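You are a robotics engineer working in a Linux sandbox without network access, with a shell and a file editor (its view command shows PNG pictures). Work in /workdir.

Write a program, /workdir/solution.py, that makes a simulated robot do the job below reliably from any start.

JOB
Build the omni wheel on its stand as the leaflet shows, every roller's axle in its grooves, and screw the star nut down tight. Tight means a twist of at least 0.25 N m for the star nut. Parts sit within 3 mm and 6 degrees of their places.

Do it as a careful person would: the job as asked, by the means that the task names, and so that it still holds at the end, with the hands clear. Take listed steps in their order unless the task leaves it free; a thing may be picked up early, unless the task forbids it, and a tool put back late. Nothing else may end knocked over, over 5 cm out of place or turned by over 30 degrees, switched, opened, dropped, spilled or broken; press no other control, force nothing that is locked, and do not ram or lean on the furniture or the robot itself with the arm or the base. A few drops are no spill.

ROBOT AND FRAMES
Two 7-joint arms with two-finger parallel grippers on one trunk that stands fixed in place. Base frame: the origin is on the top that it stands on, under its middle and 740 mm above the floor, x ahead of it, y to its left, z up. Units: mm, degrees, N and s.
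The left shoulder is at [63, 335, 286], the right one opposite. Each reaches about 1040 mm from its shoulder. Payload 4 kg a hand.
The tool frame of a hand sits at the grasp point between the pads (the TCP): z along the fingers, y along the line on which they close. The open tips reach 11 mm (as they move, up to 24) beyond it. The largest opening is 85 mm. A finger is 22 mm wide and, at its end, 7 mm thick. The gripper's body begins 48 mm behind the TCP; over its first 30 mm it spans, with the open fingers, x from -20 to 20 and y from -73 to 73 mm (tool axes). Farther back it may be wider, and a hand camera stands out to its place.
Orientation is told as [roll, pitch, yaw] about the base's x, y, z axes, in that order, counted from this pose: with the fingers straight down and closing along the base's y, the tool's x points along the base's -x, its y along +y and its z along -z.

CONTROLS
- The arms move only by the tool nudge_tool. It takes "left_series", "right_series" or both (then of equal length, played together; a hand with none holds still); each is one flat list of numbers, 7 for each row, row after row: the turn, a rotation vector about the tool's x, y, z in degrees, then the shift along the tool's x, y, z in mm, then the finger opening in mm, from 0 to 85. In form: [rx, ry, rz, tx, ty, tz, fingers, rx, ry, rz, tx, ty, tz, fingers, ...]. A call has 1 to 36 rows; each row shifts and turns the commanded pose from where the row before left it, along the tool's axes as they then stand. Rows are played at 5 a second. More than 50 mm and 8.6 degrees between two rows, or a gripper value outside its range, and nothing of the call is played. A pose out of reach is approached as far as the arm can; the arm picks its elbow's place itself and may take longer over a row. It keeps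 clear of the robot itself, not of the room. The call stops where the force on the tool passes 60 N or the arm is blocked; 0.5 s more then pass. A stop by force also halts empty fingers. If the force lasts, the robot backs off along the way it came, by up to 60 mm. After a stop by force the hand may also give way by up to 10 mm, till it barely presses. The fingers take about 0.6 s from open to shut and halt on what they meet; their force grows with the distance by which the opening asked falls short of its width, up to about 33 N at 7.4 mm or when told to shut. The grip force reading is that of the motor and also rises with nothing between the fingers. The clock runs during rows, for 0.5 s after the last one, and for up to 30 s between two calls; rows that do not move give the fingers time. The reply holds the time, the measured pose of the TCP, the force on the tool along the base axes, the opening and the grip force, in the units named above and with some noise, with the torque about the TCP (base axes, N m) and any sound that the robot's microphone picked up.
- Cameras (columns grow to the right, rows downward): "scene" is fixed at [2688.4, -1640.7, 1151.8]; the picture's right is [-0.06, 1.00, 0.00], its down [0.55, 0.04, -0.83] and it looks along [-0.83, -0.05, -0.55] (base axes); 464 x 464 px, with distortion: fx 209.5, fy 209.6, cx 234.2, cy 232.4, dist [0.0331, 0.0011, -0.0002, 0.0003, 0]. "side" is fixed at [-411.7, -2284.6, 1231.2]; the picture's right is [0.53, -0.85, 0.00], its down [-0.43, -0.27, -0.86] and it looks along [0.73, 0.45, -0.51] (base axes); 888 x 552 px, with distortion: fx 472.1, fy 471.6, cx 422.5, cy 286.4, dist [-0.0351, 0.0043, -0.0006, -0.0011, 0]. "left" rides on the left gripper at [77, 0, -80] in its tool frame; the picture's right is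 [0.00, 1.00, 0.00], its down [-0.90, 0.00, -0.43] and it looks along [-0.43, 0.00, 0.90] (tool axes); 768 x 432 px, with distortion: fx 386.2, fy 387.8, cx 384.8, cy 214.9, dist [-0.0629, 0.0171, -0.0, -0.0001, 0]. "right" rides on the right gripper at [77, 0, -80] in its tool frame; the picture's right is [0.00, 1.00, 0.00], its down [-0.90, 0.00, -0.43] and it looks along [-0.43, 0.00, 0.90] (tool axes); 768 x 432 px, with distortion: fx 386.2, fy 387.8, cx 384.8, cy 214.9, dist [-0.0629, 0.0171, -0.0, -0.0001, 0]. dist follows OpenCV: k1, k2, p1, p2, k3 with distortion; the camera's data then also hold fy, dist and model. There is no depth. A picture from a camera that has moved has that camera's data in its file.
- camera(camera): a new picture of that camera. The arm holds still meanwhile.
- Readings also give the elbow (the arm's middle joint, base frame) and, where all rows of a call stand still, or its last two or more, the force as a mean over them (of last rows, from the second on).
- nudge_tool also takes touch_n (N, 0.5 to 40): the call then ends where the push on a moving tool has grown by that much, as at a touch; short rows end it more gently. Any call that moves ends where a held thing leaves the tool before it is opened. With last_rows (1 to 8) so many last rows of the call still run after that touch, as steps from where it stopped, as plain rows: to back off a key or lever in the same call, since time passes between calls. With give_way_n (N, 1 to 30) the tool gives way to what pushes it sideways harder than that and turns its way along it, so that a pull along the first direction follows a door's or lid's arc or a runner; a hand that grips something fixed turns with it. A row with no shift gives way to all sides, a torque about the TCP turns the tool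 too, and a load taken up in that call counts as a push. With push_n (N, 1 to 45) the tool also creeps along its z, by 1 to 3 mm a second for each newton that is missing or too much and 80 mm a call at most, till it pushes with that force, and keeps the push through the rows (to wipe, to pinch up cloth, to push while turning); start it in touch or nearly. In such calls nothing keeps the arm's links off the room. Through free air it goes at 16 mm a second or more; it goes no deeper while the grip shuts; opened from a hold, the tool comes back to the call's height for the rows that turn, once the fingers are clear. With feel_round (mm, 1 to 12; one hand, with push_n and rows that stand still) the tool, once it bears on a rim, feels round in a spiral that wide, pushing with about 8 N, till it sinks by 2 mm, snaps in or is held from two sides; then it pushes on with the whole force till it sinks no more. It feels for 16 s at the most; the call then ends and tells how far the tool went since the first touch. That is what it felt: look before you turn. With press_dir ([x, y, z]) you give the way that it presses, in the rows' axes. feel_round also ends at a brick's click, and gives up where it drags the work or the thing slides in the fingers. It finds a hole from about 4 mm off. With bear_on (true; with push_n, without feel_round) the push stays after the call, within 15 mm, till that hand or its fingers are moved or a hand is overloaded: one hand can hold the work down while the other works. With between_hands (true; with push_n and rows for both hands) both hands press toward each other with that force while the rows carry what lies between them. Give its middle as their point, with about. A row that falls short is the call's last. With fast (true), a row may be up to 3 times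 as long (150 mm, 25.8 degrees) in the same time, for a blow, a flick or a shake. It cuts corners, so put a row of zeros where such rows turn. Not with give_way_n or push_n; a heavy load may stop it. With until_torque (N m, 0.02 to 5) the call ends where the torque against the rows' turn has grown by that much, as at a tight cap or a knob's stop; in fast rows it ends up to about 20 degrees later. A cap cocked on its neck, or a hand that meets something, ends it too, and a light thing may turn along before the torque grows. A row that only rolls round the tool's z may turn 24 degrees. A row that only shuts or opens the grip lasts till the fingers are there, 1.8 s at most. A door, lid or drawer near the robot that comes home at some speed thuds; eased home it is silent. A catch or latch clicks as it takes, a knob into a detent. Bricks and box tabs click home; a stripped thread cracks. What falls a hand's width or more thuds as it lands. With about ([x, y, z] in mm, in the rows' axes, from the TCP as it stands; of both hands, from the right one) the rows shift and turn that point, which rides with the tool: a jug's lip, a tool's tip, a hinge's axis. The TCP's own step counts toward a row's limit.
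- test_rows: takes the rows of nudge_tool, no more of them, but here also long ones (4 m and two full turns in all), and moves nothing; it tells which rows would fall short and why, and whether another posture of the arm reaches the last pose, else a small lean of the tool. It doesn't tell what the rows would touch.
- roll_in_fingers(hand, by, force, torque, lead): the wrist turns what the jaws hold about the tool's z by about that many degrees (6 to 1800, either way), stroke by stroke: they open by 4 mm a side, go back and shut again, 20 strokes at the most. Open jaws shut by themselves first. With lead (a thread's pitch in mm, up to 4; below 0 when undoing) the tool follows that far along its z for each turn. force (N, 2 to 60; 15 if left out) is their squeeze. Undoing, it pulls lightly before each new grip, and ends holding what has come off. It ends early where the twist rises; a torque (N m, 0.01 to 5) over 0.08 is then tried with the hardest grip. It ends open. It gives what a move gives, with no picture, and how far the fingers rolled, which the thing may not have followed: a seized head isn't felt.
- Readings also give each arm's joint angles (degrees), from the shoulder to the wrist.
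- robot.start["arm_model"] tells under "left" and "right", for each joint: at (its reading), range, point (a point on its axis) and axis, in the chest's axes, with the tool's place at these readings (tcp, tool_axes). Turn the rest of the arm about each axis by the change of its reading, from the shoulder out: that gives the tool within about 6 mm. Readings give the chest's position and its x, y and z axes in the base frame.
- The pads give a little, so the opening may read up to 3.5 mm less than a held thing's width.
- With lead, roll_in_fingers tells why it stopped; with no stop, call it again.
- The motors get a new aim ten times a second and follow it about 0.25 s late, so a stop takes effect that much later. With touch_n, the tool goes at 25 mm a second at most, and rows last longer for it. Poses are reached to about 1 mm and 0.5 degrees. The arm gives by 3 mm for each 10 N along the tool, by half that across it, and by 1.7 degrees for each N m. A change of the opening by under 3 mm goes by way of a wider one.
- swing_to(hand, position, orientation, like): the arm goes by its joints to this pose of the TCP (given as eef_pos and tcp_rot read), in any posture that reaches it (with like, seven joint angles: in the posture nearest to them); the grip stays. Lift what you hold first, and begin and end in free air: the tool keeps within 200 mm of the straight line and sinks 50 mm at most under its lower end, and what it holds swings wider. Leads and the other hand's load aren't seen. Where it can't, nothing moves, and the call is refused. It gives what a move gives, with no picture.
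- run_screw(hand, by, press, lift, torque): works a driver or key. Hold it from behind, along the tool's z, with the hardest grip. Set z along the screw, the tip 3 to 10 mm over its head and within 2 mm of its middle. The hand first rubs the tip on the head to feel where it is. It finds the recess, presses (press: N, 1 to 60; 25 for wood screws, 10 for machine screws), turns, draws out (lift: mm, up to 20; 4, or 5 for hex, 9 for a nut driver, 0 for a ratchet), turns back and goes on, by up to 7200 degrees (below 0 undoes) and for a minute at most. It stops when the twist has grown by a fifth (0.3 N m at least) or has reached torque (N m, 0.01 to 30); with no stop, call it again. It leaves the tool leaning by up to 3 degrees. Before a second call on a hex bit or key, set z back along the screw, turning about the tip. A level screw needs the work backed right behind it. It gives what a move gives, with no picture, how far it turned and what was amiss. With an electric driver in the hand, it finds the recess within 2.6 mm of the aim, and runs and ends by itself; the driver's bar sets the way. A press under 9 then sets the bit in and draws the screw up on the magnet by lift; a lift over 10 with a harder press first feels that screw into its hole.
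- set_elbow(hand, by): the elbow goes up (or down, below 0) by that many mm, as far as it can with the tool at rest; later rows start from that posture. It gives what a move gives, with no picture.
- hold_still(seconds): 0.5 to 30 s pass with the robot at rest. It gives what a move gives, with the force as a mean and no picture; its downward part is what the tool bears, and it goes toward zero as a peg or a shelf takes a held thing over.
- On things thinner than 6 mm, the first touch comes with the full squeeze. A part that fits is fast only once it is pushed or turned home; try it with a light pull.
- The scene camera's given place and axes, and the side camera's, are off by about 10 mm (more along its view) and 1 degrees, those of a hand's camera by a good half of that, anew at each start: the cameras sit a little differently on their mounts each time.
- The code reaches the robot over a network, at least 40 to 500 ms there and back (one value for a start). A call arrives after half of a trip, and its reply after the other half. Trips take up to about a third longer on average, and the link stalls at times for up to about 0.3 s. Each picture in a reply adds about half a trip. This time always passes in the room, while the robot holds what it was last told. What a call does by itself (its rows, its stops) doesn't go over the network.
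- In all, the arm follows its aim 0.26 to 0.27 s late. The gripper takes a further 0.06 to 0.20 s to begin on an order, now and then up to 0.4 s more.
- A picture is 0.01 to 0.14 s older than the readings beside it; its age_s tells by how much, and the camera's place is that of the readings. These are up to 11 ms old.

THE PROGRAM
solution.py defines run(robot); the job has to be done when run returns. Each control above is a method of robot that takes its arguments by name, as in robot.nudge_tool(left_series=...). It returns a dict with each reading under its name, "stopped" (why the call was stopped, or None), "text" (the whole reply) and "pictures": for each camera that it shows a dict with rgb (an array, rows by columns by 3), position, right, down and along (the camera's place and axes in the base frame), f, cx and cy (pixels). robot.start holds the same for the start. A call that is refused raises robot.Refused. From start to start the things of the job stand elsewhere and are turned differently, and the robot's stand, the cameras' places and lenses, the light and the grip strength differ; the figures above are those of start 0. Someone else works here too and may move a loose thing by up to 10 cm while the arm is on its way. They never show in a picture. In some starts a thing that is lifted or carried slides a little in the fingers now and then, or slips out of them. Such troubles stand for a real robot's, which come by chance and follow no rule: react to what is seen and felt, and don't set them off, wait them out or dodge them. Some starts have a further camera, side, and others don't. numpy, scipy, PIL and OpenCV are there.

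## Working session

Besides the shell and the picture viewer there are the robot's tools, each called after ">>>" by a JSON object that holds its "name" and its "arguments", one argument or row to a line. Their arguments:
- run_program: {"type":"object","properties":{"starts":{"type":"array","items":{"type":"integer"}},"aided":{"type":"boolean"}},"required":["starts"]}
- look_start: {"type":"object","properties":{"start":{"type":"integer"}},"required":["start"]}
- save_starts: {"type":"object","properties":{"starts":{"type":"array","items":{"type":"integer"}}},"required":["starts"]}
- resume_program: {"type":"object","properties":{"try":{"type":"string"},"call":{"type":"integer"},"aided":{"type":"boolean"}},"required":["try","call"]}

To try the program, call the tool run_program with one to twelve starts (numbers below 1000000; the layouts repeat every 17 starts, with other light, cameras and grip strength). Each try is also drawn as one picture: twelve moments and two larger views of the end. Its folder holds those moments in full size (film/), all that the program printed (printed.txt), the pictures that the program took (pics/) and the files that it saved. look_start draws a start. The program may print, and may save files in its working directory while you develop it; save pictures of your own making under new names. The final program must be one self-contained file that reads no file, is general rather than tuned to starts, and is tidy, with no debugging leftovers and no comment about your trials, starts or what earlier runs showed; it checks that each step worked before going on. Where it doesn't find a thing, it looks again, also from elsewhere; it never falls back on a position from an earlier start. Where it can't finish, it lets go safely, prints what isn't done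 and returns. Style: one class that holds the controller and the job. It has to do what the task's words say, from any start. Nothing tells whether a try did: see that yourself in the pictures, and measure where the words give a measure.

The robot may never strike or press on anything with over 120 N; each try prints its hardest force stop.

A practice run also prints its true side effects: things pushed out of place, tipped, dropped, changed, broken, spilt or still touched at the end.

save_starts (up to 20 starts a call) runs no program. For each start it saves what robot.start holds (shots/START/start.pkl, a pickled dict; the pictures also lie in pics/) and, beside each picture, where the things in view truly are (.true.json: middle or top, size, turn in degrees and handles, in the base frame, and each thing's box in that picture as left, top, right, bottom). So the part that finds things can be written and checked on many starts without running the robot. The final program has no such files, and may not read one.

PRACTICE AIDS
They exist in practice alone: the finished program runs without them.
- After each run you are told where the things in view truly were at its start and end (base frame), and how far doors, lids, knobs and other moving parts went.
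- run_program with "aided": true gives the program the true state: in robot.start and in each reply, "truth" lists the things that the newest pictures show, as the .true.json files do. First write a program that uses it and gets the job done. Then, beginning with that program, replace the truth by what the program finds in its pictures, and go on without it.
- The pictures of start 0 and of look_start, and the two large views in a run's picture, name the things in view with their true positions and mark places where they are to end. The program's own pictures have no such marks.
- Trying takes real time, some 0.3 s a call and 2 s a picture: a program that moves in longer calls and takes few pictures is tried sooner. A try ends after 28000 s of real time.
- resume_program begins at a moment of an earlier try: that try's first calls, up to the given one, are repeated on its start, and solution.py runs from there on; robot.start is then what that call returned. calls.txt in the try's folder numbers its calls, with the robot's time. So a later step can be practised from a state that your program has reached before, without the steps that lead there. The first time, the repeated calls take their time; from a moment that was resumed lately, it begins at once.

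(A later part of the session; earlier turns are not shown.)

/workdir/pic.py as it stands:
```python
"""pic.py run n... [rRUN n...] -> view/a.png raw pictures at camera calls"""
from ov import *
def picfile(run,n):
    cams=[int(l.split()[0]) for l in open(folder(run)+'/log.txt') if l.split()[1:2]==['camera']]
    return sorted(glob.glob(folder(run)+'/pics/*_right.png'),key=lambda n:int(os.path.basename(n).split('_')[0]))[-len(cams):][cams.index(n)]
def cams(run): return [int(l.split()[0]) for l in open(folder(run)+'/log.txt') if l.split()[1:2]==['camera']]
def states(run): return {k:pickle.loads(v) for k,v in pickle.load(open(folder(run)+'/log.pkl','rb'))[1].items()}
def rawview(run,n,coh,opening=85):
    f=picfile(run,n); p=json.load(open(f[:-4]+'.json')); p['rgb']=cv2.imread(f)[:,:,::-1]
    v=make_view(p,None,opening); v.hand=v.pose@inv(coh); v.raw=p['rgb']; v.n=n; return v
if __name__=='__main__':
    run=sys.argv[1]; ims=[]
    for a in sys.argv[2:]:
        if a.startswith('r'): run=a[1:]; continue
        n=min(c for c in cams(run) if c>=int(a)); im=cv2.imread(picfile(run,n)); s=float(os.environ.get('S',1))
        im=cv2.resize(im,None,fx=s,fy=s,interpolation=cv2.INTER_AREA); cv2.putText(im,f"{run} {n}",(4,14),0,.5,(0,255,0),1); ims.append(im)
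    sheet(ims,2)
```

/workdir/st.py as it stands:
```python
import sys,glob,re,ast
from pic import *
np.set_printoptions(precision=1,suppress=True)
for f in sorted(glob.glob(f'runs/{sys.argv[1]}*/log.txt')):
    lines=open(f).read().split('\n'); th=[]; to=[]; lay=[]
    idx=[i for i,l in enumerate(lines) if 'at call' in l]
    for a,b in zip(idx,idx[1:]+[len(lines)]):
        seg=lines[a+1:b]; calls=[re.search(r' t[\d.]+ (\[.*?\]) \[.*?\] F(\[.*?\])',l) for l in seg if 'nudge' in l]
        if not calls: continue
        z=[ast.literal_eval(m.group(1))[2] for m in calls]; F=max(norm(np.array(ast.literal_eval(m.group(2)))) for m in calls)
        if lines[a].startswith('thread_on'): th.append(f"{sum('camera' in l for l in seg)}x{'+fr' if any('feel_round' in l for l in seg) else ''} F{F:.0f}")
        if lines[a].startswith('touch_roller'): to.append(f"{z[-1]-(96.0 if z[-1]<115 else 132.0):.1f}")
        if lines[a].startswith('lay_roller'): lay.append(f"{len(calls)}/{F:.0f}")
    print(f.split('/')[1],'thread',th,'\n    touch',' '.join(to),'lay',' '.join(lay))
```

>>> {"name": "run_program", "arguments": {
  "starts": [34,35,37,39,40,43,44,45,46,48,49,50]
}}

```text
start 34: the program ran to its end; ended at 983 s after 414 calls; force stops 0; side effects: none; picture: runs/015_start34/film.png
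truly, at the start (base frame, mm): wheel stand middle [510.0, -138.0, 69.0], turned 0.0 degrees; rubber roller middle [204.0, -125.0, 29.0], turned -1.0 degrees; rubber roller middle [202.0, -185.0, 29.0], turned -1.0 degrees; rubber roller middle [201.0, -245.0, 29.0], turned -1.0 degrees; rubber roller middle [199.0, -305.0, 29.0], turned -1.0 degrees; rubber roller middle [306.0, -128.0, 29.0], turned -1.0 degrees; rubber roller middle [304.0, -188.0, 29.0], turned -1.0 degrees; rubber roller middle [303.0, -248.0, 29.0], turned -1.0 degrees; rubber roller middle [301.0, -308.0, 29.0], turned -1.0 degrees; wheel plate middle [667.0, -272.0, 19.0], turned -21.0 degrees; wheel plate middle [703.0, -122.0, 28.0], turned -8.0 degrees; wheel plate middle [888.0, -227.0, 22.0], turned -23.0 degrees; star nut middle [516.0, -298.0, 10.0], turned 107.0 degrees; omni wheel leaflet middle [452.0, 105.0, 133.0], turned 9.0 degrees; omni wheel parts board middle [776.0, -200.0, 5.0], turned -2.0 degrees
truly, at the end (base frame, mm): wheel stand middle [510.0, -138.0, 69.0], turned 0.0 degrees; rubber roller middle [477.0, -107.0, 92.0], turned -135.0 degrees; rubber roller middle [477.0, -172.0, 92.0], turned -45.0 degrees; rubber roller middle [542.0, -170.0, 92.0], turned 45.0 degrees; rubber roller middle [542.0, -105.0, 92.0], turned 135.0 degrees; rubber roller middle [511.0, -184.0, 56.0], turned -180.0 degrees; rubber roller middle [510.0, -92.0, 56.0], turned -180.0 degrees; rubber roller middle [464.0, -139.0, 56.0], turned -90.0 degrees; rubber roller middle [556.0, -138.0, 56.0], turned 90.0 degrees; wheel plate middle [510.0, -138.0, 51.0], turned 0.0 degrees; wheel plate middle [510.0, -138.0, 78.0], turned 0.0 degrees; wheel plate middle [510.0, -138.0, 108.0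], turned -90.0 degrees; star nut middle [510.0, -138.0, 129.0], turned 113.0 degrees; omni wheel leaflet middle [452.0, 105.0, 133.0], turned 9.0 degrees; omni wheel parts board middle [253.0, -216.0, 16.0], turned -1.0 degrees; omni wheel parts board middle [776.0, -200.0, 5.0], turned -2.0 degrees
truly, parts that move: brown mailer left inner wall turns from 90 (shut) to 0 (open) degrees: 0 at the start, 0 to 0 on the way, 0 at the end
calls 414 real 2374 cpu 77

start 35: the program ran to its end; ended at 924 s after 413 calls; force stops 0; side effects: none; picture: runs/015_start35/film.png
truly, at the start (base frame, mm): wheel stand middle [513.0, -94.0, 69.0], turned -164.0 degrees; rubber roller middle [210.0, -123.0, 29.0], turned -4.0 degrees; rubber roller middle [206.0, -183.0, 29.0], turned -4.0 degrees; rubber roller middle [202.0, -243.0, 29.0], turned -4.0 degrees; rubber roller middle [199.0, -303.0, 29.0], turned -4.0 degrees; rubber roller middle [312.0, -129.0, 29.0], turned -4.0 degrees; rubber roller middle [308.0, -189.0, 29.0], turned -4.0 degrees; rubber roller middle [304.0, -249.0, 29.0], turned -4.0 degrees; rubber roller middle [300.0, -309.0, 29.0], turned -4.0 degrees; wheel plate middle [492.0, -312.0, 9.0], turned 25.0 degrees; wheel plate middle [679.0, -307.0, 28.0], turned -39.0 degrees; wheel plate middle [891.0, -242.0, 22.0], turned -115.0 degrees; star nut middle [702.0, -29.0, 14.0], turned -91.0 degrees; omni wheel leaflet middle [436.0, 123.0, 133.0], turned 5.0 degrees; omni wheel parts board middle [255.0, -215.0, 16.0], turned -4.0 degrees
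truly, at the end (base frame, mm): wheel stand middle [513.0, -94.0, 69.0], turned -164.0 degrees; rubber roller middle [473.0, -72.0, 92.0], turned -119.0 degrees; rubber roller middle [535.0, -53.0, 92.0], turned 152.0 degrees; rubber roller middle [490.0, -135.0, 92.0], turned -28.0 degrees; rubber roller middle [553.0, -117.0, 92.0], turned 61.0 degrees; rubber roller middle [469.0, -107.0, 56.0], turned 106.0 degrees; rubber roller middle [500.0, -49.0, 56.0], turned -163.0 degrees; rubber roller middle [557.0, -81.0, 56.0], turned 107.0 degrees; rubber roller middle [527.0, -138.0, 56.0], turned 17.0 degrees; wheel plate middle [513.0, -94.0, 51.0], turned 17.0 degrees; wheel plate middle [513.0, -94.0, 78.0], turned 16.0 degrees; wheel plate middle [513.0, -94.0, 108.0], turned -74.0 degrees; star nut middle [513.0, -94.0, 129.0], turned -80.0 degrees; omni wheel leaflet middle [436.0, 123.0, 133.0], turned 5.0 degrees; omni wheel parts board middle [770.0, -188.0, 5.0], turned 0.0 degrees; omni wheel parts board middle [254.0, -216.0, 16.0], turned -3.0 degrees
calls 413 real 2369 cpu 70

start 37: the program ran to its end; ended at 1100 s after 392 calls; force stops 0; side effects: none; picture: runs/015_start37/film.png
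truly, at the start (base frame, mm): wheel stand middle [493.0, -291.0, 69.0], turned -161.0 degrees; rubber roller middle [203.0, -127.0, 29.0], turned 5.0 degrees; rubber roller middle [208.0, -187.0, 29.0], turned 5.0 degrees; rubber roller middle [213.0, -246.0, 29.0], turned 5.0 degrees; rubber roller middle [218.0, -306.0, 29.0], turned 5.0 degrees; rubber roller middle [304.0, -118.0, 29.0], turned 5.0 degrees; rubber roller middle [310.0, -178.0, 29.0], turned 5.0 degrees; rubber roller middle [315.0, -237.0, 29.0], turned 5.0 degrees; rubber roller middle [320.0, -297.0, 29.0], turned 5.0 degrees; wheel plate middle [681.0, -292.0, 19.0], turned -169.0 degrees; wheel plate middle [648.0, -116.0, 28.0], turned 174.0 degrees; wheel plate middle [820.0, -101.0, 22.0], turned 102.0 degrees; star nut middle [900.0, -251.0, 20.0], turned 125.0 degrees; omni wheel leaflet middle [462.0, 89.0, 133.0], turned 4.0 degrees; omni wheel parts board middle [261.0, -211.0, 16.0], turned 5.0 degrees
truly, at the end (base frame, mm): wheel stand middle [493.0, -291.0, 69.0], turned -161.0 degrees; rubber roller middle [513.0, -250.0, 92.0], turned 153.0 degrees; rubber roller middle [452.0, -270.0, 92.0], turned -117.0 degrees; rubber roller middle [473.0, -332.0, 92.0], turned -27.0 degrees; rubber roller middle [534.0, -311.0, 92.0], turned 63.0 degrees; rubber roller middle [479.0, -247.0, 56.0], turned 18.0 degrees; rubber roller middle [537.0, -276.0, 56.0], turned 109.0 degrees; rubber roller middle [450.0, -305.0, 56.0], turned -72.0 degrees; rubber roller middle [508.0, -335.0, 56.0], turned 18.0 degrees; wheel plate middle [493.0, -290.0, 51.0], turned -162.0 degrees; wheel plate middle [493.0, -291.0, 78.0], turned -162.0 degrees; wheel plate middle [493.0, -291.0,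 108.0], turned 109.0 degrees; star nut middle [493.0, -291.0, 129.0], turned 39.0 degrees; omni wheel parts board middle [258.0, -212.0, 16.0], turned 5.0 degrees; omni wheel leaflet middle [462.0, 89.0, 133.0], turned 4.0 degrees; omni wheel parts board middle [776.0, -212.0, 5.0], turned 6.0 degrees
truly, parts that move: brown mailer left lid wing turns from 90 (shut) to 0 (open) degrees: 0 at the start, 0 to 0 on the way, 0 at the end; brown mailer left front ear turns from 90 (shut) to 0 (open) degrees: -0 at the start, -0 to -0 on the way, -0 at the end
calls 392 real 2519 cpu 72

start 39: the program ran to its end; ended at 996 s after 400 calls; force stops 0; side effects: none; picture: runs/015_start39/film.png
truly, at the start (base frame, mm): wheel stand middle [511.0, -254.0, 69.0], turned 163.0 degrees; rubber roller middle [188.0, -127.0, 29.0], turned 9.0 degrees; rubber roller middle [198.0, -186.0, 29.0], turned 9.0 degrees; rubber roller middle [207.0, -245.0, 29.0], turned 9.0 degrees; rubber roller middle [217.0, -304.0, 29.0], turned 9.0 degrees; rubber roller middle [289.0, -110.0, 29.0], turned 9.0 degrees; rubber roller middle [298.0, -169.0, 29.0], turned 9.0 degrees; rubber roller middle [308.0, -229.0, 29.0], turned 9.0 degrees; rubber roller middle [318.0, -288.0, 29.0], turned 9.0 degrees; wheel plate middle [689.0, -333.0, 19.0], turned 91.0 degrees; wheel plate middle [705.0, -124.0, 28.0], turned -5.0 degrees; wheel plate middle [883.0, -155.0, 22.0], turned 82.0 degrees; star nut middle [816.0, -20.0, 10.0], turned 50.0 degrees; omni wheel leaflet middle [518.0, 85.0, 133.0], turned 2.0 degrees; omni wheel parts board middle [781.0, -197.0, 5.0], turned 1.0 degrees; omni wheel parts board middle [253.0, -207.0, 16.0], turned 9.0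 degrees
truly, at the end (base frame, mm): wheel stand middle [511.0, -254.0, 69.0], turned 163.0 degrees; rubber roller middle [489.0, -213.0, 92.0], turned -152.0 degrees; rubber roller middle [470.0, -276.0, 92.0], turned -62.0 degrees; rubber roller middle [533.0, -296.0, 92.0], turned 28.0 degrees; rubber roller middle [552.0, -233.0, 92.0], turned 118.0 degrees; rubber roller middle [555.0, -268.0, 56.0], turned -106.0 degrees; rubber roller middle [467.0, -241.0, 56.0], turned -107.0 degrees; rubber roller middle [524.0, -210.0, 56.0], turned 163.0 degrees; rubber roller middle [497.0, -299.0, 56.0], turned -17.0 degrees; wheel plate middle [511.0, -255.0, 51.0], turned 73.0 degrees; wheel plate middle [511.0, -255.0, 78.0], turned -17.0 degrees; wheel plate middle [511.0, -254.0, 108.0], turned -17.0 degrees; star nut middle [511.0, -254.0, 129.0], turned -26.0 degrees; omni wheel parts board middle [254.0, -207.0, 16.0], turned 10.0 degrees; omni wheel leaflet middle [518.0, 85.0, 133.0], turned 2.0 degrees; omni wheel parts board middle [781.0, -197.0, 5.0], turned 1.0 degrees
truly, parts that move: brown mailer left lid wing turns from 90 (shut) to 0 (open) degrees: 0 at the start, 0 to 0 on the way, 0 at the end; brown mailer left front ear turns from 90 (shut) to 0 (open) degrees: -0 at the start, -0 to -0 on the way, -0 at the end
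calls 400 real 2308 cpu 71

start 40: the program ran to its end; ended at 883 s after 383 calls; force stops 0; side effects: none; picture: runs/015_start40/film.png
truly, at the start (base frame, mm): wheel stand middle [498.0, -121.0, 69.0], turned 164.0 degrees; rubber roller middle [185.0, -101.0, 29.0], turned 7.0 degrees; rubber roller middle [192.0, -160.0, 29.0], turned 7.0 degrees; rubber roller middle [199.0, -220.0, 29.0], turned 7.0 degrees; rubber roller middle [206.0, -280.0, 29.0], turned 7.0 degrees; rubber roller middle [286.0, -89.0, 29.0], turned 7.0 degrees; rubber roller middle [293.0, -149.0, 29.0], turned 7.0 degrees; rubber roller middle [300.0, -208.0, 29.0], turned 7.0 degrees; rubber roller middle [307.0, -268.0, 29.0], turned 7.0 degrees; wheel plate middle [749.0, -325.0, 19.0], turned -114.0 degrees; wheel plate middle [719.0, -117.0, 28.0], turned -10.0 degrees; wheel plate middle [882.0, -62.0, 22.0], turned 78.0 degrees; star nut middle [539.0, -251.0, 10.0], turned 176.0 degrees; omni wheel leaflet middle [530.0, 153.0, 133.0], turned 18.0 degrees; omni wheel parts board middle [246.0, -184.0, 16.0], turned 7.0 degrees
truly, at the end (base frame, mm): wheel stand middle [498.0, -121.0, 69.0], turned 163.0 degrees; rubber roller middle [458.0, -142.0, 92.0], turned -61.0 degrees; rubber roller middle [477.0, -79.0, 92.0], turned -151.0 degrees; rubber roller middle [521.0, -161.0, 92.0], turned 29.0 degrees; rubber roller middle [538.0, -99.0, 92.0], turned 119.0 degrees; rubber roller middle [454.0, -108.0, 56.0], turned 73.0 degrees; rubber roller middle [512.0, -77.0, 56.0], turned 164.0 degrees; rubber roller middle [485.0, -165.0, 56.0], turned -16.0 degrees; rubber roller middle [543.0, -134.0, 56.0], turned 74.0 degrees; wheel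 plate middle [498.0, -121.0, 51.0], turned -16.0 degrees; wheel plate middle [499.0, -120.0, 78.0], turned -16.0 degrees; wheel plate middle [498.0, -121.0, 108.0], turned 164.0 degrees; star nut middle [498.0, -121.0, 129.0], turned 152.0 degrees; omni wheel leaflet middle [530.0, 153.0, 133.0], turned 18.0 degrees; omni wheel parts board middle [243.0, -184.0, 16.0], turned 6.0 degrees; omni wheel parts board middle [789.0, -196.0, 5.0], turned -4.0 degrees
truly, parts that move: brown mailer left lid wing turns from 90 (shut) to 0 (open) degrees: 0 at the start, 0 to 0 on the way, 0 at the end
calls 383 real 2156 cpu 72

start 43: the program ran to its end; ended at 1168 s after 548 calls; force stops 0; side effects: none; picture: runs/015_start43/film.png
truly, at the start (base frame, mm): wheel stand middle [515.0, -91.0, 69.0], turned -73.0 degrees; rubber roller middle [196.0, -93.0, 29.0], turned 2.0 degrees; rubber roller middle [197.0, -153.0, 29.0], turned 2.0 degrees; rubber roller middle [199.0, -213.0, 29.0], turned 2.0 degrees; rubber roller middle [200.0, -273.0, 29.0], turned 2.0 degrees; rubber roller middle [298.0, -90.0, 29.0], turned 2.0 degrees; rubber roller middle [299.0, -150.0, 29.0], turned 2.0 degrees; rubber roller middle [301.0, -210.0, 29.0], turned 2.0 degrees; rubber roller middle [302.0, -270.0, 29.0], turned 2.0 degrees; wheel plate middle [711.0, -311.0, 19.0], turned 42.0 degrees; wheel plate middle [713.0, -131.0, 28.0], turned 4.0 degrees; wheel plate middle [855.0, -31.0, 22.0], turned -10.0 degrees; star nut middle [966.0, -211.0, 11.0], turned 35.0 degrees; omni wheel leaflet middle [554.0, 151.0, 133.0], turned 1.0 degrees
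truly, at the end (base frame, mm): wheel stand middle [515.0, -91.0, 69.0], turned -73.0 degrees; rubber roller middle [475.0, -71.0, 92.0], turned -118.0 degrees; rubber roller middle [538.0, -51.0, 92.0], turned 152.0 degrees; rubber roller middle [494.0, -132.0, 92.0], turned -28.0 degrees; rubber roller middle [556.0, -113.0, 92.0], turned 62.0 degrees; rubber roller middle [471.0, -105.0, 56.0], turned 107.0 degrees; rubber roller middle [502.0, -47.0, 56.0], turned -163.0 degrees; rubber roller middle [560.0, -77.0, 56.0], turned 107.0 degrees; rubber roller middle [528.0, -136.0, 56.0], turned 16.0 degrees; wheel plate middle [516.0, -91.0, 51.0], turned 107.0 degrees; wheel plate middle [515.0, -92.0, 78.0], turned 17.0 degrees; wheel plate middle [515.0, -91.0, 108.0], turned -73.0 degrees; star nut middle [966.0, -211.0, 11.0], turned 35.0 degrees; omni wheel parts board middle [799.0, -192.0, 5.0], turned 10.0 degrees; omni wheel leaflet middle [554.0, 151.0, 133.0], turned 1.0 degrees
truly, parts that move: brown mailer left lid wing turns from 90 (shut) to 0 (open) degrees: 0 at the start, 0 to 0 on the way, 0 at the end
Stopped because the star nut could not be picked up. Not done: putting the star nut on, tightening the star nut.
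calls 548 real 2106 cpu 105

start 44: the program ran to its end; ended at 925 s after 403 calls; force stops 0; side effects: none; picture: runs/015_start44/film.png
truly, at the start (base frame, mm): wheel stand middle [508.0, -276.0, 69.0], turned 147.0 degrees; rubber roller middle [225.0, -109.0, 29.0], turned -11.0 degrees; rubber roller middle [214.0, -168.0, 29.0], turned -11.0 degrees; rubber roller middle [203.0, -227.0, 29.0], turned -11.0 degrees; rubber roller middle [191.0, -286.0, 29.0], turned -11.0 degrees; rubber roller middle [325.0, -129.0, 29.0], turned -11.0 degrees; rubber roller middle [314.0, -188.0, 29.0], turned -11.0 degrees; rubber roller middle [303.0, -246.0, 29.0], turned -11.0 degrees; rubber roller middle [291.0, -305.0, 29.0], turned -11.0 degrees; wheel plate middle [701.0, -239.0, 19.0], turned 7.0 degrees; wheel plate middle [693.0, -90.0, 28.0], turned -3.0 degrees; wheel plate middle [922.0, -120.0, 21.0], turned 138.0 degrees; star nut middle [834.0, -296.0, 20.0], turned 41.0 degrees; omni wheel leaflet middle [526.0, 148.0, 133.0], turned 3.0 degrees; omni wheel parts board middle [258.0, -207.0, 16.0], turned -11.0 degrees
truly, at the end (base frame, mm): wheel stand middle [508.0, -276.0, 69.0], turned 147.0 degrees; rubber roller middle [498.0, -231.0, 92.0], turned -168.0 degrees; rubber roller middle [462.0, -284.0, 92.0], turned -78.0 degrees; rubber roller middle [518.0, -320.0, 92.0], turned 12.0 degrees; rubber roller middle [552.0, -266.0, 92.0], turned 102.0 degrees; rubber roller middle [484.0, -314.0, 56.0], turned 148.0 degrees; rubber roller middle [469.0, -250.0, 56.0], turned -123.0 degrees; rubber roller middle [533.0, -237.0, 56.0], turned 147.0 degrees; rubber roller middle [547.0, -301.0, 56.0], turned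 57.0 degrees; wheel plate middle [508.0, -276.0, 51.0], turned 57.0 degrees; wheel plate middle [508.0, -275.0, 78.0], turned -33.0 degrees; wheel plate middle [508.0, -276.0, 108.0], turned -123.0 degrees; star nut middle [508.0, -276.0, 129.0], turned 23.0 degrees; omni wheel leaflet middle [526.0, 148.0, 133.0], turned 3.0 degrees; omni wheel parts board middle [260.0, -207.0, 16.0], turned -11.0 degrees; omni wheel parts board middle [772.0, -161.0, 5.0], turned 3.0 degrees
truly, parts that move: brown mailer left inner wall turns from 90 (shut) to 0 (open) degrees: 0 at the start, 0 to 0 on the way, 0 at the end; brown mailer left lid wing turns from 90 (shut) to 0 (open) degrees: 0 at the start, 0 to 0 on the way, 0 at the end; brown mailer left front ear turns from 90 (shut) to 0 (open) degrees: -0 at the start, -0 to -0 on the way, -0 at the end
calls 403 real 2503 cpu 76

start 45: the program ran to its end; ended at 930 s after 379 calls; force stops 0; side effects: none; picture: runs/015_start45/film.png
truly, at the start (base frame, mm): wheel stand middle [502.0, -115.0, 69.0], turned 138.0 degrees; rubber roller middle [215.0, -125.0, 29.0], turned -9.0 degrees; rubber roller middle [205.0, -184.0, 29.0], turned -9.0 degrees; rubber roller middle [196.0, -244.0, 29.0], turned -9.0 degrees; rubber roller middle [186.0, -303.0, 29.0], turned -9.0 degrees; rubber roller middle [316.0, -141.0, 29.0], turned -9.0 degrees; rubber roller middle [306.0, -201.0, 29.0], turned -9.0 degrees; rubber roller middle [297.0, -260.0, 29.0], turned -9.0 degrees; rubber roller middle [287.0, -319.0, 29.0], turned -9.0 degrees; wheel plate middle [737.0, -296.0, 19.0], turned -112.0 degrees; wheel plate middle [704.0, -94.0, 28.0], turned -4.0 degrees; wheel plate middle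 [873.0, -43.0, 22.0], turned 132.0 degrees; star nut middle [576.0, -257.0, 10.0], turned -69.0 degrees; omni wheel leaflet middle [474.0, 140.0, 133.0], turned -10.0 degrees; omni wheel parts board middle [251.0, -221.0, 16.0], turned -9.0 degrees; omni wheel parts board middle [782.0, -166.0, 5.0], turned 2.0 degrees
truly, at the end (base frame, mm): wheel stand middle [502.0, -115.0, 69.0], turned 138.0 degrees; rubber roller middle [500.0, -70.0, 92.0], turned -177.0 degrees; rubber roller middle [456.0, -118.0, 92.0], turned -87.0 degrees; rubber roller middle [505.0, -161.0, 92.0], turned 3.0 degrees; rubber roller middle [547.0, -113.0, 92.0], turned 93.0 degrees; rubber roller middle [472.0, -149.0, 56.0], turned -41.0 degrees; rubber roller middle [532.0, -81.0, 56.0], turned 139.0 degrees; rubber roller middle [467.0, -84.0, 56.0], turned -131.0 degrees; rubber roller middle [536.0, -145.0, 56.0], turned 48.0 degrees; wheel plate middle [502.0, -115.0, 51.0], turned -41.0 degrees; wheel plate middle [502.0, -115.0, 78.0], turned 48.0 degrees; wheel plate middle [502.0, -115.0, 108.0], turned -132.0 degrees; star nut middle [502.0, -115.0, 129.0], turned -109.0 degrees; omni wheel leaflet middle [474.0, 140.0, 133.0], turned -10.0 degrees; omni wheel parts board middle [252.0, -222.0, 16.0], turned -9.0 degrees; omni wheel parts board middle [782.0, -166.0, 5.0], turned 2.0 degrees
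calls 379 real 2270 cpu 69

start 46: the program ran to its end; ended at 959 s after 408 calls; force stops 0; side effects: none; picture: runs/015_start46/film.png
truly, at the start (base frame, mm): wheel stand middle [486.0, -283.0, 69.0], turned -8.0 degrees; rubber roller middle [187.0, -132.0, 29.0], turned 11.0 degrees; rubber roller middle [199.0, -191.0, 29.0], turned 11.0 degrees; rubber roller middle [210.0, -250.0, 29.0], turned 11.0 degrees; rubber roller middle [221.0, -309.0, 29.0], turned 11.0 degrees; rubber roller middle [288.0, -113.0, 29.0], turned 11.0 degrees; rubber roller middle [299.0, -172.0, 29.0], turned 11.0 degrees; rubber roller middle [310.0, -231.0, 29.0], turned 11.0 degrees; rubber roller middle [321.0, -290.0, 29.0], turned 11.0 degrees; wheel plate middle [672.0, -290.0, 19.0], turned -128.0 degrees; wheel plate middle [506.0, -88.0, 18.0], turned 56.0 degrees; wheel plate middle [855.0, -179.0, 22.0], turned 106.0 degrees; star nut middle [866.0, -338.0, 20.0], turned 5.0 degrees; omni wheel leaflet middle [505.0, 156.0, 133.0], turned 5.0 degrees; omni wheel parts board middle [793.0, -188.0, 5.0], turned -5.0 degrees; omni wheel parts board middle [254.0, -211.0, 16.0], turned 11.0 degrees
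truly, at the end (base frame, mm): wheel stand middle [486.0, -283.0, 69.0], turned -8.0 degrees; rubber roller middle [457.0, -247.0, 92.0], turned -141.0 degrees; rubber roller middle [450.0, -312.0, 92.0], turned -51.0 degrees; rubber roller middle [516.0, -319.0, 92.0], turned 39.0 degrees; rubber roller middle [522.0, -254.0, 92.0], turned 129.0 degrees; rubber roller middle [481.0, -329.0, 56.0], turned 174.0 degrees; rubber roller middle [441.0, -278.0, 56.0], turned -96.0 degrees; rubber roller middle [492.0, -237.0, 56.0], turned 174.0 degrees; rubber roller middle [532.0, -288.0, 56.0], turned -96.0 degrees; wheel plate middle [486.0, -283.0, 51.0], turned -96.0 degrees; wheel plate middle [486.0, -283.0, 78.0], turned -6.0 degrees; wheel plate middle [486.0, -283.0, 108.0], turned 84.0 degrees; star nut middle [486.0, -283.0, 129.0], turned -70.0 degrees; omni wheel leaflet middle [505.0, 156.0, 133.0], turned 5.0 degrees; omni wheel parts board middle [254.0, -211.0, 16.0], turned 11.0 degrees; omni wheel parts board middle [793.0, -188.0, 5.0], turned -5.0 degrees
calls 408 real 2429 cpu 71

start 48: the program ran to its end; ended at 1138 s after 463 calls; force stops 0; side effects: none; picture: runs/015_start48/film.png
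truly, at the start (base frame, mm): wheel stand middle [501.0, -209.0, 69.0], turned 120.0 degrees; rubber roller middle [208.0, -123.0, 29.0], turned -1.0 degrees; rubber roller middle [207.0, -183.0, 29.0], turned -1.0 degrees; rubber roller middle [207.0, -243.0, 29.0], turned -1.0 degrees; rubber roller middle [206.0, -303.0, 29.0], turned -1.0 degrees; rubber roller middle [310.0, -124.0, 29.0], turned -1.0 degrees; rubber roller middle [309.0, -184.0, 29.0], turned -1.0 degrees; rubber roller middle [309.0, -244.0, 29.0], turned -1.0 degrees; rubber roller middle [308.0, -304.0, 29.0], turned -1.0 degrees; wheel plate middle [716.0, -263.0, 19.0], turned -97.0 degrees; wheel plate middle [689.0, -113.0, 28.0], turned -3.0 degrees; wheel plate middle [864.0, -47.0, 22.0], turned -71.0 degrees; star nut middle [906.0, -188.0, 20.0], turned -147.0 degrees; omni wheel leaflet middle [457.0, 118.0, 133.0], turned 10.0 degrees; omni wheel parts board middle [258.0, -212.0, 16.0], turned -1.0 degrees; omni wheel parts board middle [768.0, -185.0, 5.0], turned 3.0 degrees
truly, at the end (base frame, mm): wheel stand middle [501.0, -209.0, 69.0], turned 120.0 degrees; rubber roller middle [513.0, -165.0, 92.0], turned 165.0 degrees; rubber roller middle [457.0, -197.0, 92.0], turned -105.0 degrees; rubber roller middle [490.0, -253.0, 92.0], turned -15.0 degrees; rubber roller middle [546.0, -220.0, 92.0], turned 75.0 degrees; rubber roller middle [462.0, -232.0, 56.0], turned 120.0 degrees; rubber roller middle [479.0, -169.0, 56.0], turned -150.0 degrees; rubber roller middle [540.0, -185.0, 56.0], turned 120.0 degrees; rubber roller middle [525.0, -248.0, 56.0], turned 30.0 degrees; wheel plate middle [501.0, -208.0, 51.0], turned -60.0 degrees; wheel plate middle [502.0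, -209.0, 78.0], turned 30.0 degrees; wheel plate middle [501.0, -208.0, 108.0], turned -150.0 degrees; star nut middle [501.0, -209.0, 129.0], turned -125.0 degrees; omni wheel parts board middle [262.0, -213.0, 16.0], turned -1.0 degrees; omni wheel leaflet middle [457.0, 118.0, 133.0], turned 10.0 degrees; omni wheel parts board middle [768.0, -185.0, 5.0], turned 3.0 degrees
truly, parts that move: brown mailer left inner wall turns from 90 (shut) to 0 (open) degrees: 0 at the start, 0 to 0 on the way, 0 at the end
calls 463 real 2629 cpu 92

start 49: the program ran to its end; ended at 924 s after 375 calls; force stops 0; side effects: none; picture: runs/015_start49/film.png
truly, at the start (base frame, mm): wheel stand middle [510.0, -138.0, 69.0], turned 0.0 degrees; rubber roller middle [237.0, -105.0, 29.0], turned -15.0 degrees; rubber roller middle [222.0, -163.0, 29.0], turned -15.0 degrees; rubber roller middle [206.0, -220.0, 29.0], turned -15.0 degrees; rubber roller middle [190.0, -278.0, 29.0], turned -15.0 degrees; rubber roller middle [336.0, -132.0, 29.0], turned -15.0 degrees; rubber roller middle [320.0, -190.0, 29.0], turned -15.0 degrees; rubber roller middle [304.0, -248.0, 29.0], turned -15.0 degrees; rubber roller middle [288.0, -305.0, 29.0], turned -15.0 degrees; wheel plate middle [691.0, -301.0, 19.0], turned 73.0 degrees; wheel plate middle [694.0, -122.0, 28.0], turned -7.0 degrees; wheel plate middle [883.0, -135.0, 22.0], turned 38.0 degrees; star nut middle [532.0, -264.0, 10.0], turned -167.0 degrees; omni wheel leaflet middle [495.0, 97.0, 133.0], turned -4.0 degrees; omni wheel parts board middle [768.0, -198.0, 5.0], turned -1.0 degrees; omni wheel parts board middle [263.0, -204.0, 16.0], turned -15.0 degrees
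truly, at the end (base frame, mm): wheel stand middle [510.0, -138.0, 69.0], turned 0.0 degrees; rubber roller middle [478.0, -171.0, 92.0], turned -45.0 degrees; rubber roller middle [478.0, -106.0, 92.0], turned -135.0 degrees; rubber roller middle [543.0, -171.0, 92.0], turned 45.0 degrees; rubber roller middle [543.0, -106.0, 92.0], turned 135.0 degrees; rubber roller middle [556.0, -138.0, 56.0], turned -90.0 degrees; rubber roller middle [511.0, -91.0, 56.0], turned -180.0 degrees; rubber roller middle [465.0, -138.0, 56.0], turned -90.0 degrees; rubber roller middle [510.0, -184.0, 56.0], turned 0.0 degrees; wheel plate middle [510.0, -138.0, 51.0], turned 90.0 degrees; wheel plate middle [510.0, -138.0, 78.0], turned 0.0 degrees; wheel plate middle [510.0, -138.0, 108.0], turned 90.0 degrees; star nut middle [510.0, -138.0, 129.0], turned 176.0 degrees; omni wheel leaflet middle [495.0, 97.0, 133.0], turned -4.0 degrees; omni wheel parts board middle [263.0, -204.0, 16.0], turned -15.0 degrees; omni wheel parts board middle [768.0, -198.0, 5.0], turned -1.0 degrees
calls 375 real 2333 cpu 75

start 50: the program ran to its end; ended at 937 s after 386 calls; force stops 0; side effects: none; picture: runs/015_start50/film.png
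truly, at the start (base frame, mm): wheel stand middle [517.0, -185.0, 69.0], turned 162.0 degrees; rubber roller middle [201.0, -143.0, 29.0], turned 15.0 degrees; rubber roller middle [216.0, -201.0, 29.0], turned 15.0 degrees; rubber roller middle [231.0, -259.0, 29.0], turned 15.0 degrees; rubber roller middle [246.0, -317.0, 29.0], turned 15.0 degrees; rubber roller middle [299.0, -117.0, 29.0], turned 15.0 degrees; rubber roller middle [315.0, -175.0, 29.0], turned 15.0 degrees; rubber roller middle [330.0, -233.0, 29.0], turned 15.0 degrees; rubber roller middle [345.0, -291.0, 29.0], turned 15.0 degrees; wheel plate middle [721.0, -334.0, 19.0], turned -96.0 degrees; wheel plate middle [710.0, -126.0, 28.0], turned -10.0 degrees; wheel plate middle [894.0, -140.0, 22.0], turned -89.0 degrees; star nut middle [837.0, -377.0, 10.0], turned 120.0 degrees; omni wheel leaflet middle [535.0, 121.0, 133.0], turned -3.0 degrees; omni wheel parts board middle [273.0, -216.0, 16.0], turned 15.0 degrees
truly, at the end (base frame, mm): wheel stand middle [517.0, -185.0, 69.0], turned 162.0 degrees; rubber roller middle [495.0, -144.0, 92.0], turned -153.0 degrees; rubber roller middle [476.0, -206.0, 92.0], turned -63.0 degrees; rubber roller middle [557.0, -164.0, 92.0], turned 117.0 degrees; rubber roller middle [539.0, -226.0, 92.0], turned -153.0 degrees; rubber roller middle [561.0, -198.0, 56.0], turned -107.0 degrees; rubber roller middle [531.0, -141.0, 56.0], turned 162.0 degrees; rubber roller middle [503.0, -228.0, 56.0], turned -18.0 degrees; rubber roller middle [474.0, -171.0, 56.0], turned 72.0 degrees; wheel plate middle [517.0, -185.0, 51.0], turned -108.0 degrees; wheel plate middle [517.0, -185.0, 78.0], turned -18.0 degrees; wheel plate middle [517.0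, -185.0, 108.0], turned -18.0 degrees; star nut middle [517.0, -185.0, 129.0], turned 159.0 degrees; omni wheel leaflet middle [535.0, 121.0, 133.0], turned -3.0 degrees; omni wheel parts board middle [270.0, -217.0, 16.0], turned 15.0 degrees; omni wheel parts board middle [780.0, -205.0, 5.0], turned -4.0 degrees
truly, parts that move: brown mailer left inner wall turns from 90 (shut) to 0 (open) degrees: 0 at the start, 0 to 0 on the way, 0 at the end
calls 386 real 2321 cpu 69
```

```bash
cd /workdir && python3 sm.py 015 | cut -c1-170 | head -90; python3 st.py 015 | cut -c1-200
```

```text
== 015_start34 press 
1  nudge1 [372.5 -504.4 338.9] F[0.8 -0.2 0.2] [-2 7 32 94 -4 80 -146] 
193 grasp white  nudge6 [693.6 -108.6 159.1] F[0.0 -0.8 -0.3]  the held thing left the tool
!! Mishap the white plate slipped (call 193)
!! see_on_stand -> None (call 206)
400 tighten_nut  nudge16 [510.2 -138.3 155.4] F[-2.1 -0.6 5.9] [48 37 41 92 -27 61 -30] 
403 tighten_nut  roll_0 [510.3 -137.4 150.9] F[-0.3 0.2 0.2]  ['fingers rolled: 900.0' 'strokes: 6']
405 tighten_nut  roll_0 [510.1 -138.1 149.1] F[-0.7 -0.2 -0.5] [53 40 50 93 -33 63 -175] ['fingers rolled: 810.0' 'strokes: 6']
406 tighten_nut  roll_0 [509.8 -137.8 148.2] F[-0.1 -0.5 0.0]  the twist at the wrist rose to the torque asked for ['fingers rolled: 295.0' 'strokes: 4' 'stopped: the twi
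411 tighten_nut  roll_0 [510.0 -138.1 147.8] F[-0.7 0.0 0.1]  the twist at the wrist rose to the torque asked for ['fingers rolled: 1.0' 'strokes: 2' 'stopped: the twist 
== 015_start35 press 
1  nudge2 [478.0 -403.4 350.7] F[-0.1 -0.3 0.1] [31 21 61 82 -19 88 -151] 
402 tighten_nut  nudge16 [512.6 -93.9 154.4] F[0.2 0.3 4.6] [53 40 43 88 -29 64 -48] 
406 tighten_nut  roll_0 [512.6 -94.1 151.4] F[0.4 -0.5 -1.5] [47 38 33 87 -22 62 -114] ['fingers rolled: 900.0' 'strokes: 6']
408 tighten_nut  roll_0 [512.6 -93.8 149.7] F[0.5 0.0 0.2] [55 42 47 88 -32 65 -175] ['fingers rolled: 790.0' 'strokes: 5']
409 tighten_nut  roll_0 [512.9 -94.2 148.4] F[0.7 0.3 0.0]  the twist at the wrist rose to the torque asked for ['fingers rolled: 295.0' 'strokes: 4' 'stopped: the twis
410 tighten_nut  roll_0 [513.1 -94.1 147.7] F[0.2 -0.9 0.4]  the twist at the wrist rose to the torque asked for ['fingers rolled: 0.0' 'strokes: 2' 'stopped: the twist 
== 015_start37 press 
1  nudge2 [524.2 -531.4 255.1] F[-0.7 0.0 0.3] [0 33 41 78 -21 77 -139] 
377 tighten_nut  nudge16 [493.6 -291.0 155.6] F[-3.6 -3.6 6.5] [32 30 39 103 -23 55 -24] 
381 tighten_nut  roll_0 [493.1 -290.6 151.0] F[-0.4 -0.1 -0.3] [28 29 34 104 -21 53 -85] ['fingers rolled: 900.0' 'strokes: 6']
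385 tighten_nut  roll_0 [493.1 -290.6 149.3] F[-0.2 -0.5 0.0] [47 41 67 105 -42 63 -175] ['fingers rolled: 830.0' 'strokes: 6']
386 tighten_nut  roll_0 [493.0 -291.0 148.0] F[0.3 0.0 -0.5]  the twist at the wrist rose to the torque asked for ['fingers rolled: 275.0' 'strokes: 4' 'stopped: the twis
389 tighten_nut  roll_0 [492.8 -290.0 147.9] F[-0.8 -0.8 1.1]  the twist at the wrist rose to the torque asked for ['fingers rolled: 1.0' 'strokes: 2' 'stopped: the twist
== 015_start39 press 
1  nudge1 [425.2 -517.3 273.4] F[-0.3 -0.3 0.0] [0 17 37 95 -11 71 -141] 
grasp -> False
323 lay_roller white  nudge3 [204.5 -232.5 225.9] F[-0.3 0.4 -0.7] [99 24 34 122 16 80 -151] 
388 tighten_nut  nudge16 [510.0 -253.7 154.3] F[-2.8 1.0 2.9] [36 33 41 99 -25 57 -33] 
391 tighten_nut  roll_0 [511.0 -254.1 149.5] F[0.3 1.0 0.2] [34 33 37 99 -24 56 -95] ['fingers rolled: 900.0' 'strokes: 6']
394 tighten_nut  roll_0 [511.1 -254.5 147.3] F[0.8 -0.4 -0.4] [44 39 56 100 -36 62 -173] ['fingers rolled: 810.0' 'strokes: 6']
395 tighten_nut  roll_0 [510.9 -254.5 147.0] F[0.3 0.3 -0.3]  the twist at the wrist rose to the torque asked for ['fingers rolled: 294.0' 'strokes: 4' 'stopped: the twis
397 tighten_nut  roll_0 [510.8 -254.2 146.0] F[0.1 0.0 -0.2]  the twist at the wrist rose to the torque asked for ['fingers rolled: 1.0' 'strokes: 2' 'stopped: the twist 
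== 015_start40 press 
1  nudge2 [380.0 -388.4 336.4] F[1.0 -0.8 0.5] [105 -40 68 100 37 96 142] 
304 lay_roller white  nudge3 [194.2 -214.8 224.3] F[0.1 0.5 -1.1] [96 21 31 120 13 80 -153] 
371 tighten_nut  nudge16 [498.3 -120.2 153.2] F[-4.1 -1.7 4.6] [50 36 40 93 -27 60 -49] 
376 tighten_nut  roll_0 [498.5 -120.4 149.7] F[0.9 -0.2 0.1] [46 35 33 93 -22 58 -112] ['fingers rolled: 900.0' 'strokes: 6']
377 tighten_nut  roll_0 [499.3 -120.2 147.8] F[-0.2 -0.2 0.0] [55 40 49 94 -32 62 -175] ['fingers rolled: 790.0' 'strokes: 5']
379 tighten_nut  roll_0 [498.5 -120.7 146.4] F[-0.6 0.7 -1.3]  the twist at the wrist rose to the torque asked for ['fingers rolled: 295.0' 'strokes: 4' 'stopped: the twi
380 tighten_nut  roll_0 [498.4 -120.6 145.4] F[-1.0 -0.1 -0.5]  the twist at the wrist rose to the torque asked for ['fingers rolled: 0.0' 'strokes: 2' 'stopped: the twis
== 015_start43 press 
1  nudge1 [442.1 -462.5 313.6] F[0.3 -0.3 0.3] [21 18 54 91 -14 79 -145] 
!! Mishap the white plate does not go down (call 231)
!! see_on_stand -> None (call 242)
410 grasp star nut  nudge2 [944.6 -230.0 55.3] F[0.2 0.0 -0.4]  ['right hand out of reach approached as far as the arm can: row 2 (row 2: joint 4 at its end (1 is at the 
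grasp -> False
419 grasp star nut  nudge2 [943.5 -229.7 56.7] F[-0.1 1.4 -0.5]  ['right hand out of reach approached as far as the arm can: row 2 (row 2: joint 4 at its end (1 is at the
grasp -> False
428 grasp star nut  nudge2 [942.0 -232.5 63.2] F[-0.6 -0.1 -0.2]  ['right hand out of reach approached as far as the arm can: row 2 (row 2: joint 4 at its end (1 is at th
grasp -> False
437 grasp star nut  nudge2 [942.5 -230.3 59.8] F[0.1 0.5 -0.6]  ['right hand out of reach approached as far as the arm can: row 2 (row 2: joint 4 at its end (1 is at the 
grasp -> False
446 grasp star nut  nudge2 [941.9 -232.1 61.8] F[0.6 -0.5 0.7]  ['right hand out of reach approached as far as the arm can: row 2 (row 2: joint 4 at its end (1 is at the 
grasp -> False
455 grasp star nut  nudge2 [942.5 -232.9 64.2] F[0.5 0.2 -0.1]  ['right hand out of reach approached as far as the arm can: row 2 (row 2: joint 4 at its end (1 is at the 
grasp -> False
464 grasp star nut  nudge2 [944.3 -228.9 56.3] F[0.0 -0.3 -1.1]  ['right hand out of reach approached as far as the arm can: row 2 (row 2: joint 4 at its end (1 is at the
grasp -> False
473 grasp star nut  nudge2 [944.1 -228.7 55.5] F[0.4 -0.4 0.3]  ['right hand out of reach approached as far as the arm can: row 2 (row 2: joint 4 at its end (1 is at the 
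grasp -> False
482 grasp star nut  nudge2 [943.4 -231.6 62.3] F[0.1 -0.5 0.3]  ['right hand out of reach approached as far as the arm can: row 2 (row 2: joint 4 at its end (1 is at the 
grasp -> False
491 grasp star nut  nudge2 [943.9 -228.7 56.6] F[0.4 -0.2 0.9]  ['right hand out of reach approached as far as the arm can: row 2 (row 2: joint 4 at its end (1 is at the 
grasp -> False
500 grasp star nut  nudge2 [943.8 -228.2 56.6] F[-0.3 0.2 0.2]  ['right hand out of reach approached as far as the arm can: row 2 (row 2: joint 4 at its end (1 is at the 
grasp -> False
== 015_start44 press 
386 tighten_nut  nudge16 [508.5 -276.4 156.5] F[-1.7 -0.8 4.6] [34 32 41 100 -24 57 -48] 
392 tighten_nut  roll_0 [508.0 -276.0 151.5] F[0.2 0.3 -1.0] [32 32 38 101 -24 55 -108] ['fingers rolled: 900.0' 'strokes: 6']
394 tighten_nut  roll_0 [508.0 -275.1 149.5] F[0.1 -0.3 0.4] [44 39 59 101 -37 62 -176] ['fingers rolled: 800.0' 'strokes: 5']
395 tighten_nut  roll_0 [508.4 -275.6 148.2] F[0.2 -0.5 -0.5]  the twist at the wrist rose to the torque asked for ['fingers rolled: 295.0' 'strokes: 4' 'stopped: the twi
400 tighten_nut  roll_0 [508.1 -275.8 147.9] F[0.2 0.1 0.7]  the twist at the wrist rose to the torque asked for ['fingers rolled: 1.0' 'strokes: 2' 'stopped: the twist 
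402 let_go 60 nudge6 [507.4 -273.8 232.7] F[0.6 0.6 -0.2] [28 25 31 92 -13 67 -90] 
== 015_start45 press 
1  nudge1 [387.1 -381.2 320.6] F[-0.2 0.1 0.7] [108 -42 70 102 39 94 139] 
365 tighten_nut  nudge16 [501.8 -114.9 154.3] F[-0.9 1.5 4.7] [50 37 39 92 -26 61 -16] 
368 tighten_nut  roll_0 [501.9 -115.1 150.0] F[0.0 -0.5 -0.6]  ['fingers rolled: 900.0' 'strokes: 6']
370 tighten_nut  roll_0 [501.8 -114.2 148.5] F[0.2 0.0 0.6] [60 43 57 92 -38 66 -176] ['fingers rolled: 830.0' 'strokes: 6']
373 tighten_nut  roll_0 [501.8 -114.4 148.3] F[0.2 -0.3 -0.4]  the twist at the wrist rose to the torque asked for ['fingers rolled: 269.0' 'strokes: 4' 'stopped: the twi
376 tighten_nut  roll_0 [501.6 -114.6 148.4] F[1.5 -0.3 -0.6]  the twist at the wrist rose to the torque asked for ['fingers rolled: 1.0' 'strokes: 2' 'stopped: the twist
== 015_start46 press 
318 lay_roller white  nudge3 [205.4 -236.7 225.4] F[0.3 0.1 -0.5] [96 23 31 123 17 79 -152] 
392 tighten_nut  nudge16 [485.8 -282.7 156.5] F[-3.2 2.0 3.2] [34 29 40 104 -23 55 -22] 
397 tighten_nut  roll_0 [486.0 -283.3 151.4] F[-0.4 0.0 -0.2] [29 29 34 104 -20 53 -85] ['fingers rolled: 900.0' 'strokes: 6']
398 tighten_nut  roll_0 [485.7 -281.9 148.4] F[0.1 0.4 0.6] [48 40 66 105 -41 63 -176] ['fingers rolled: 830.0' 'strokes: 6']
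401 tighten_nut  roll_0 [486.6 -283.5 148.1] F[-0.2 0.8 -0.1]  the twist at the wrist rose to the torque asked for ['fingers rolled: 269.0' 'strokes: 4' 'stopped: the twi
405 tighten_nut  roll_0 [485.8 -282.5 147.4] F[0.0 0.5 0.3]  the twist at the wrist rose to the torque asked for ['fingers rolled: 1.0' 'strokes: 2' 'stopped: the twist 
== 015_start48 press 
1  nudge1 [457.6 -408.6 305.3] F[0.8 -0.7 -0.2] [34 21 64 92 -19 79 -148] 
015_start34 thread ['1x F3', '1x F4', '1x F3', '1x F3'] 
    touch -1.2 -1.0 -0.2 -0.2 0.0 0.1 -0.1 -0.2 lay 5/1 4/1 8/2 5/1 5/1 4/2 5/1 5/1
015_start35 thread ['1x F3', '1x F4', '1x F2', '1x F2'] 
    touch -0.8 -1.0 -0.3 0.0 0.0 -0.1 -0.1 -0.3 lay 7/2 7/1 12/2 6/1 9/2 10/2 8/1 6/1
015_start37 thread ['1x F4', '1x F4', '1x F3', '1x F1'] 
    touch -0.1 -1.2 -0.4 -0.1 -0.4 -0.1 0.1 -0.2 lay 6/2 6/2 7/1 7/2 8/2 5/2 7/2 4/1
015_start39 thread ['1x F4', '1x F5', '1x F2', '1x F1'] 
    touch -0.9 -1.1 -0.3 -0.3 -0.1 -0.1 -0.1 -0.2 lay 5/2 5/1 6/1 7/2 9/1 5/1 5/2 5/1
015_start40 thread ['1x F4', '1x F3', '1x F2', '1x F2'] 
    touch -1.0 -1.1 -0.1 -0.3 -0.3 -0.3 -0.2 -0.1 lay 6/1 6/1 6/1 6/2 6/2 4/1 6/1 5/1
015_start43 thread ['1x F2', '6x F6', '1x F4', '1x F2'] 
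    touch -1.3 -0.9 -0.2 -0.2 -0.1 -0.3 -0.1 -0.2 lay 7/2 8/2 6/2 5/2 5/2 5/1 4/1 4/1
015_start44 thread ['1x F3', '1x F4', '1x F2', '1x F2'] 
    touch -1.3 -1.2 -0.3 -0.2 -0.2 -0.2 0.0 -0.2 lay 8/2 6/1 5/2 6/2 6/2 7/1 4/1 5/1
015_start45 thread ['1x F3', '1x F4', '1x F3', '1x F1'] 
    touch -1.0 -0.5 -0.2 0.0 -0.2 -0.2 -0.2 -0.2 lay 5/2 5/1 5/1 5/2 5/1 5/1 5/1 5/2
015_start46 thread ['1x F2', '1x F4', '1x F3', '1x F1'] 
    touch -0.7 -0.6 -0.2 -0.2 -0.2 -0.2 -0.2 0.3 lay 7/2 7/2 6/1 5/2 9/1 6/2 5/1 9/1
015_start48 thread ['0x F1', '1x F3', '2x F4', '1x F4', '1x F2'] 
    touch -0.7 -0.5 -0.1 -0.1 -7.2 -0.2 -0.1 -0.1 -0.2 lay 6/2 6/1 5/2 7/1 1/1 6/2 6/2 5/1 6/1
015_start49 thread ['1x F4', '1x F4', '1x F2', '1x F1'] 
    touch -1.3 -0.8 -0.1 0.0 -0.5 -0.1 -0.1 0.0 lay 5/1 5/1 5/2 5/1 6/2 5/1 5/2 6/2
015_start50 thread ['1x F3', '1x F6', '1x F3', '1x F2'] 
    touch -1.1 -0.9 -0.3 -0.4 -0.1 -0.3 -0.1 -0.2 lay 5/2 5/1 7/2 6/2 6/1 5/1 6/2 6/1
```

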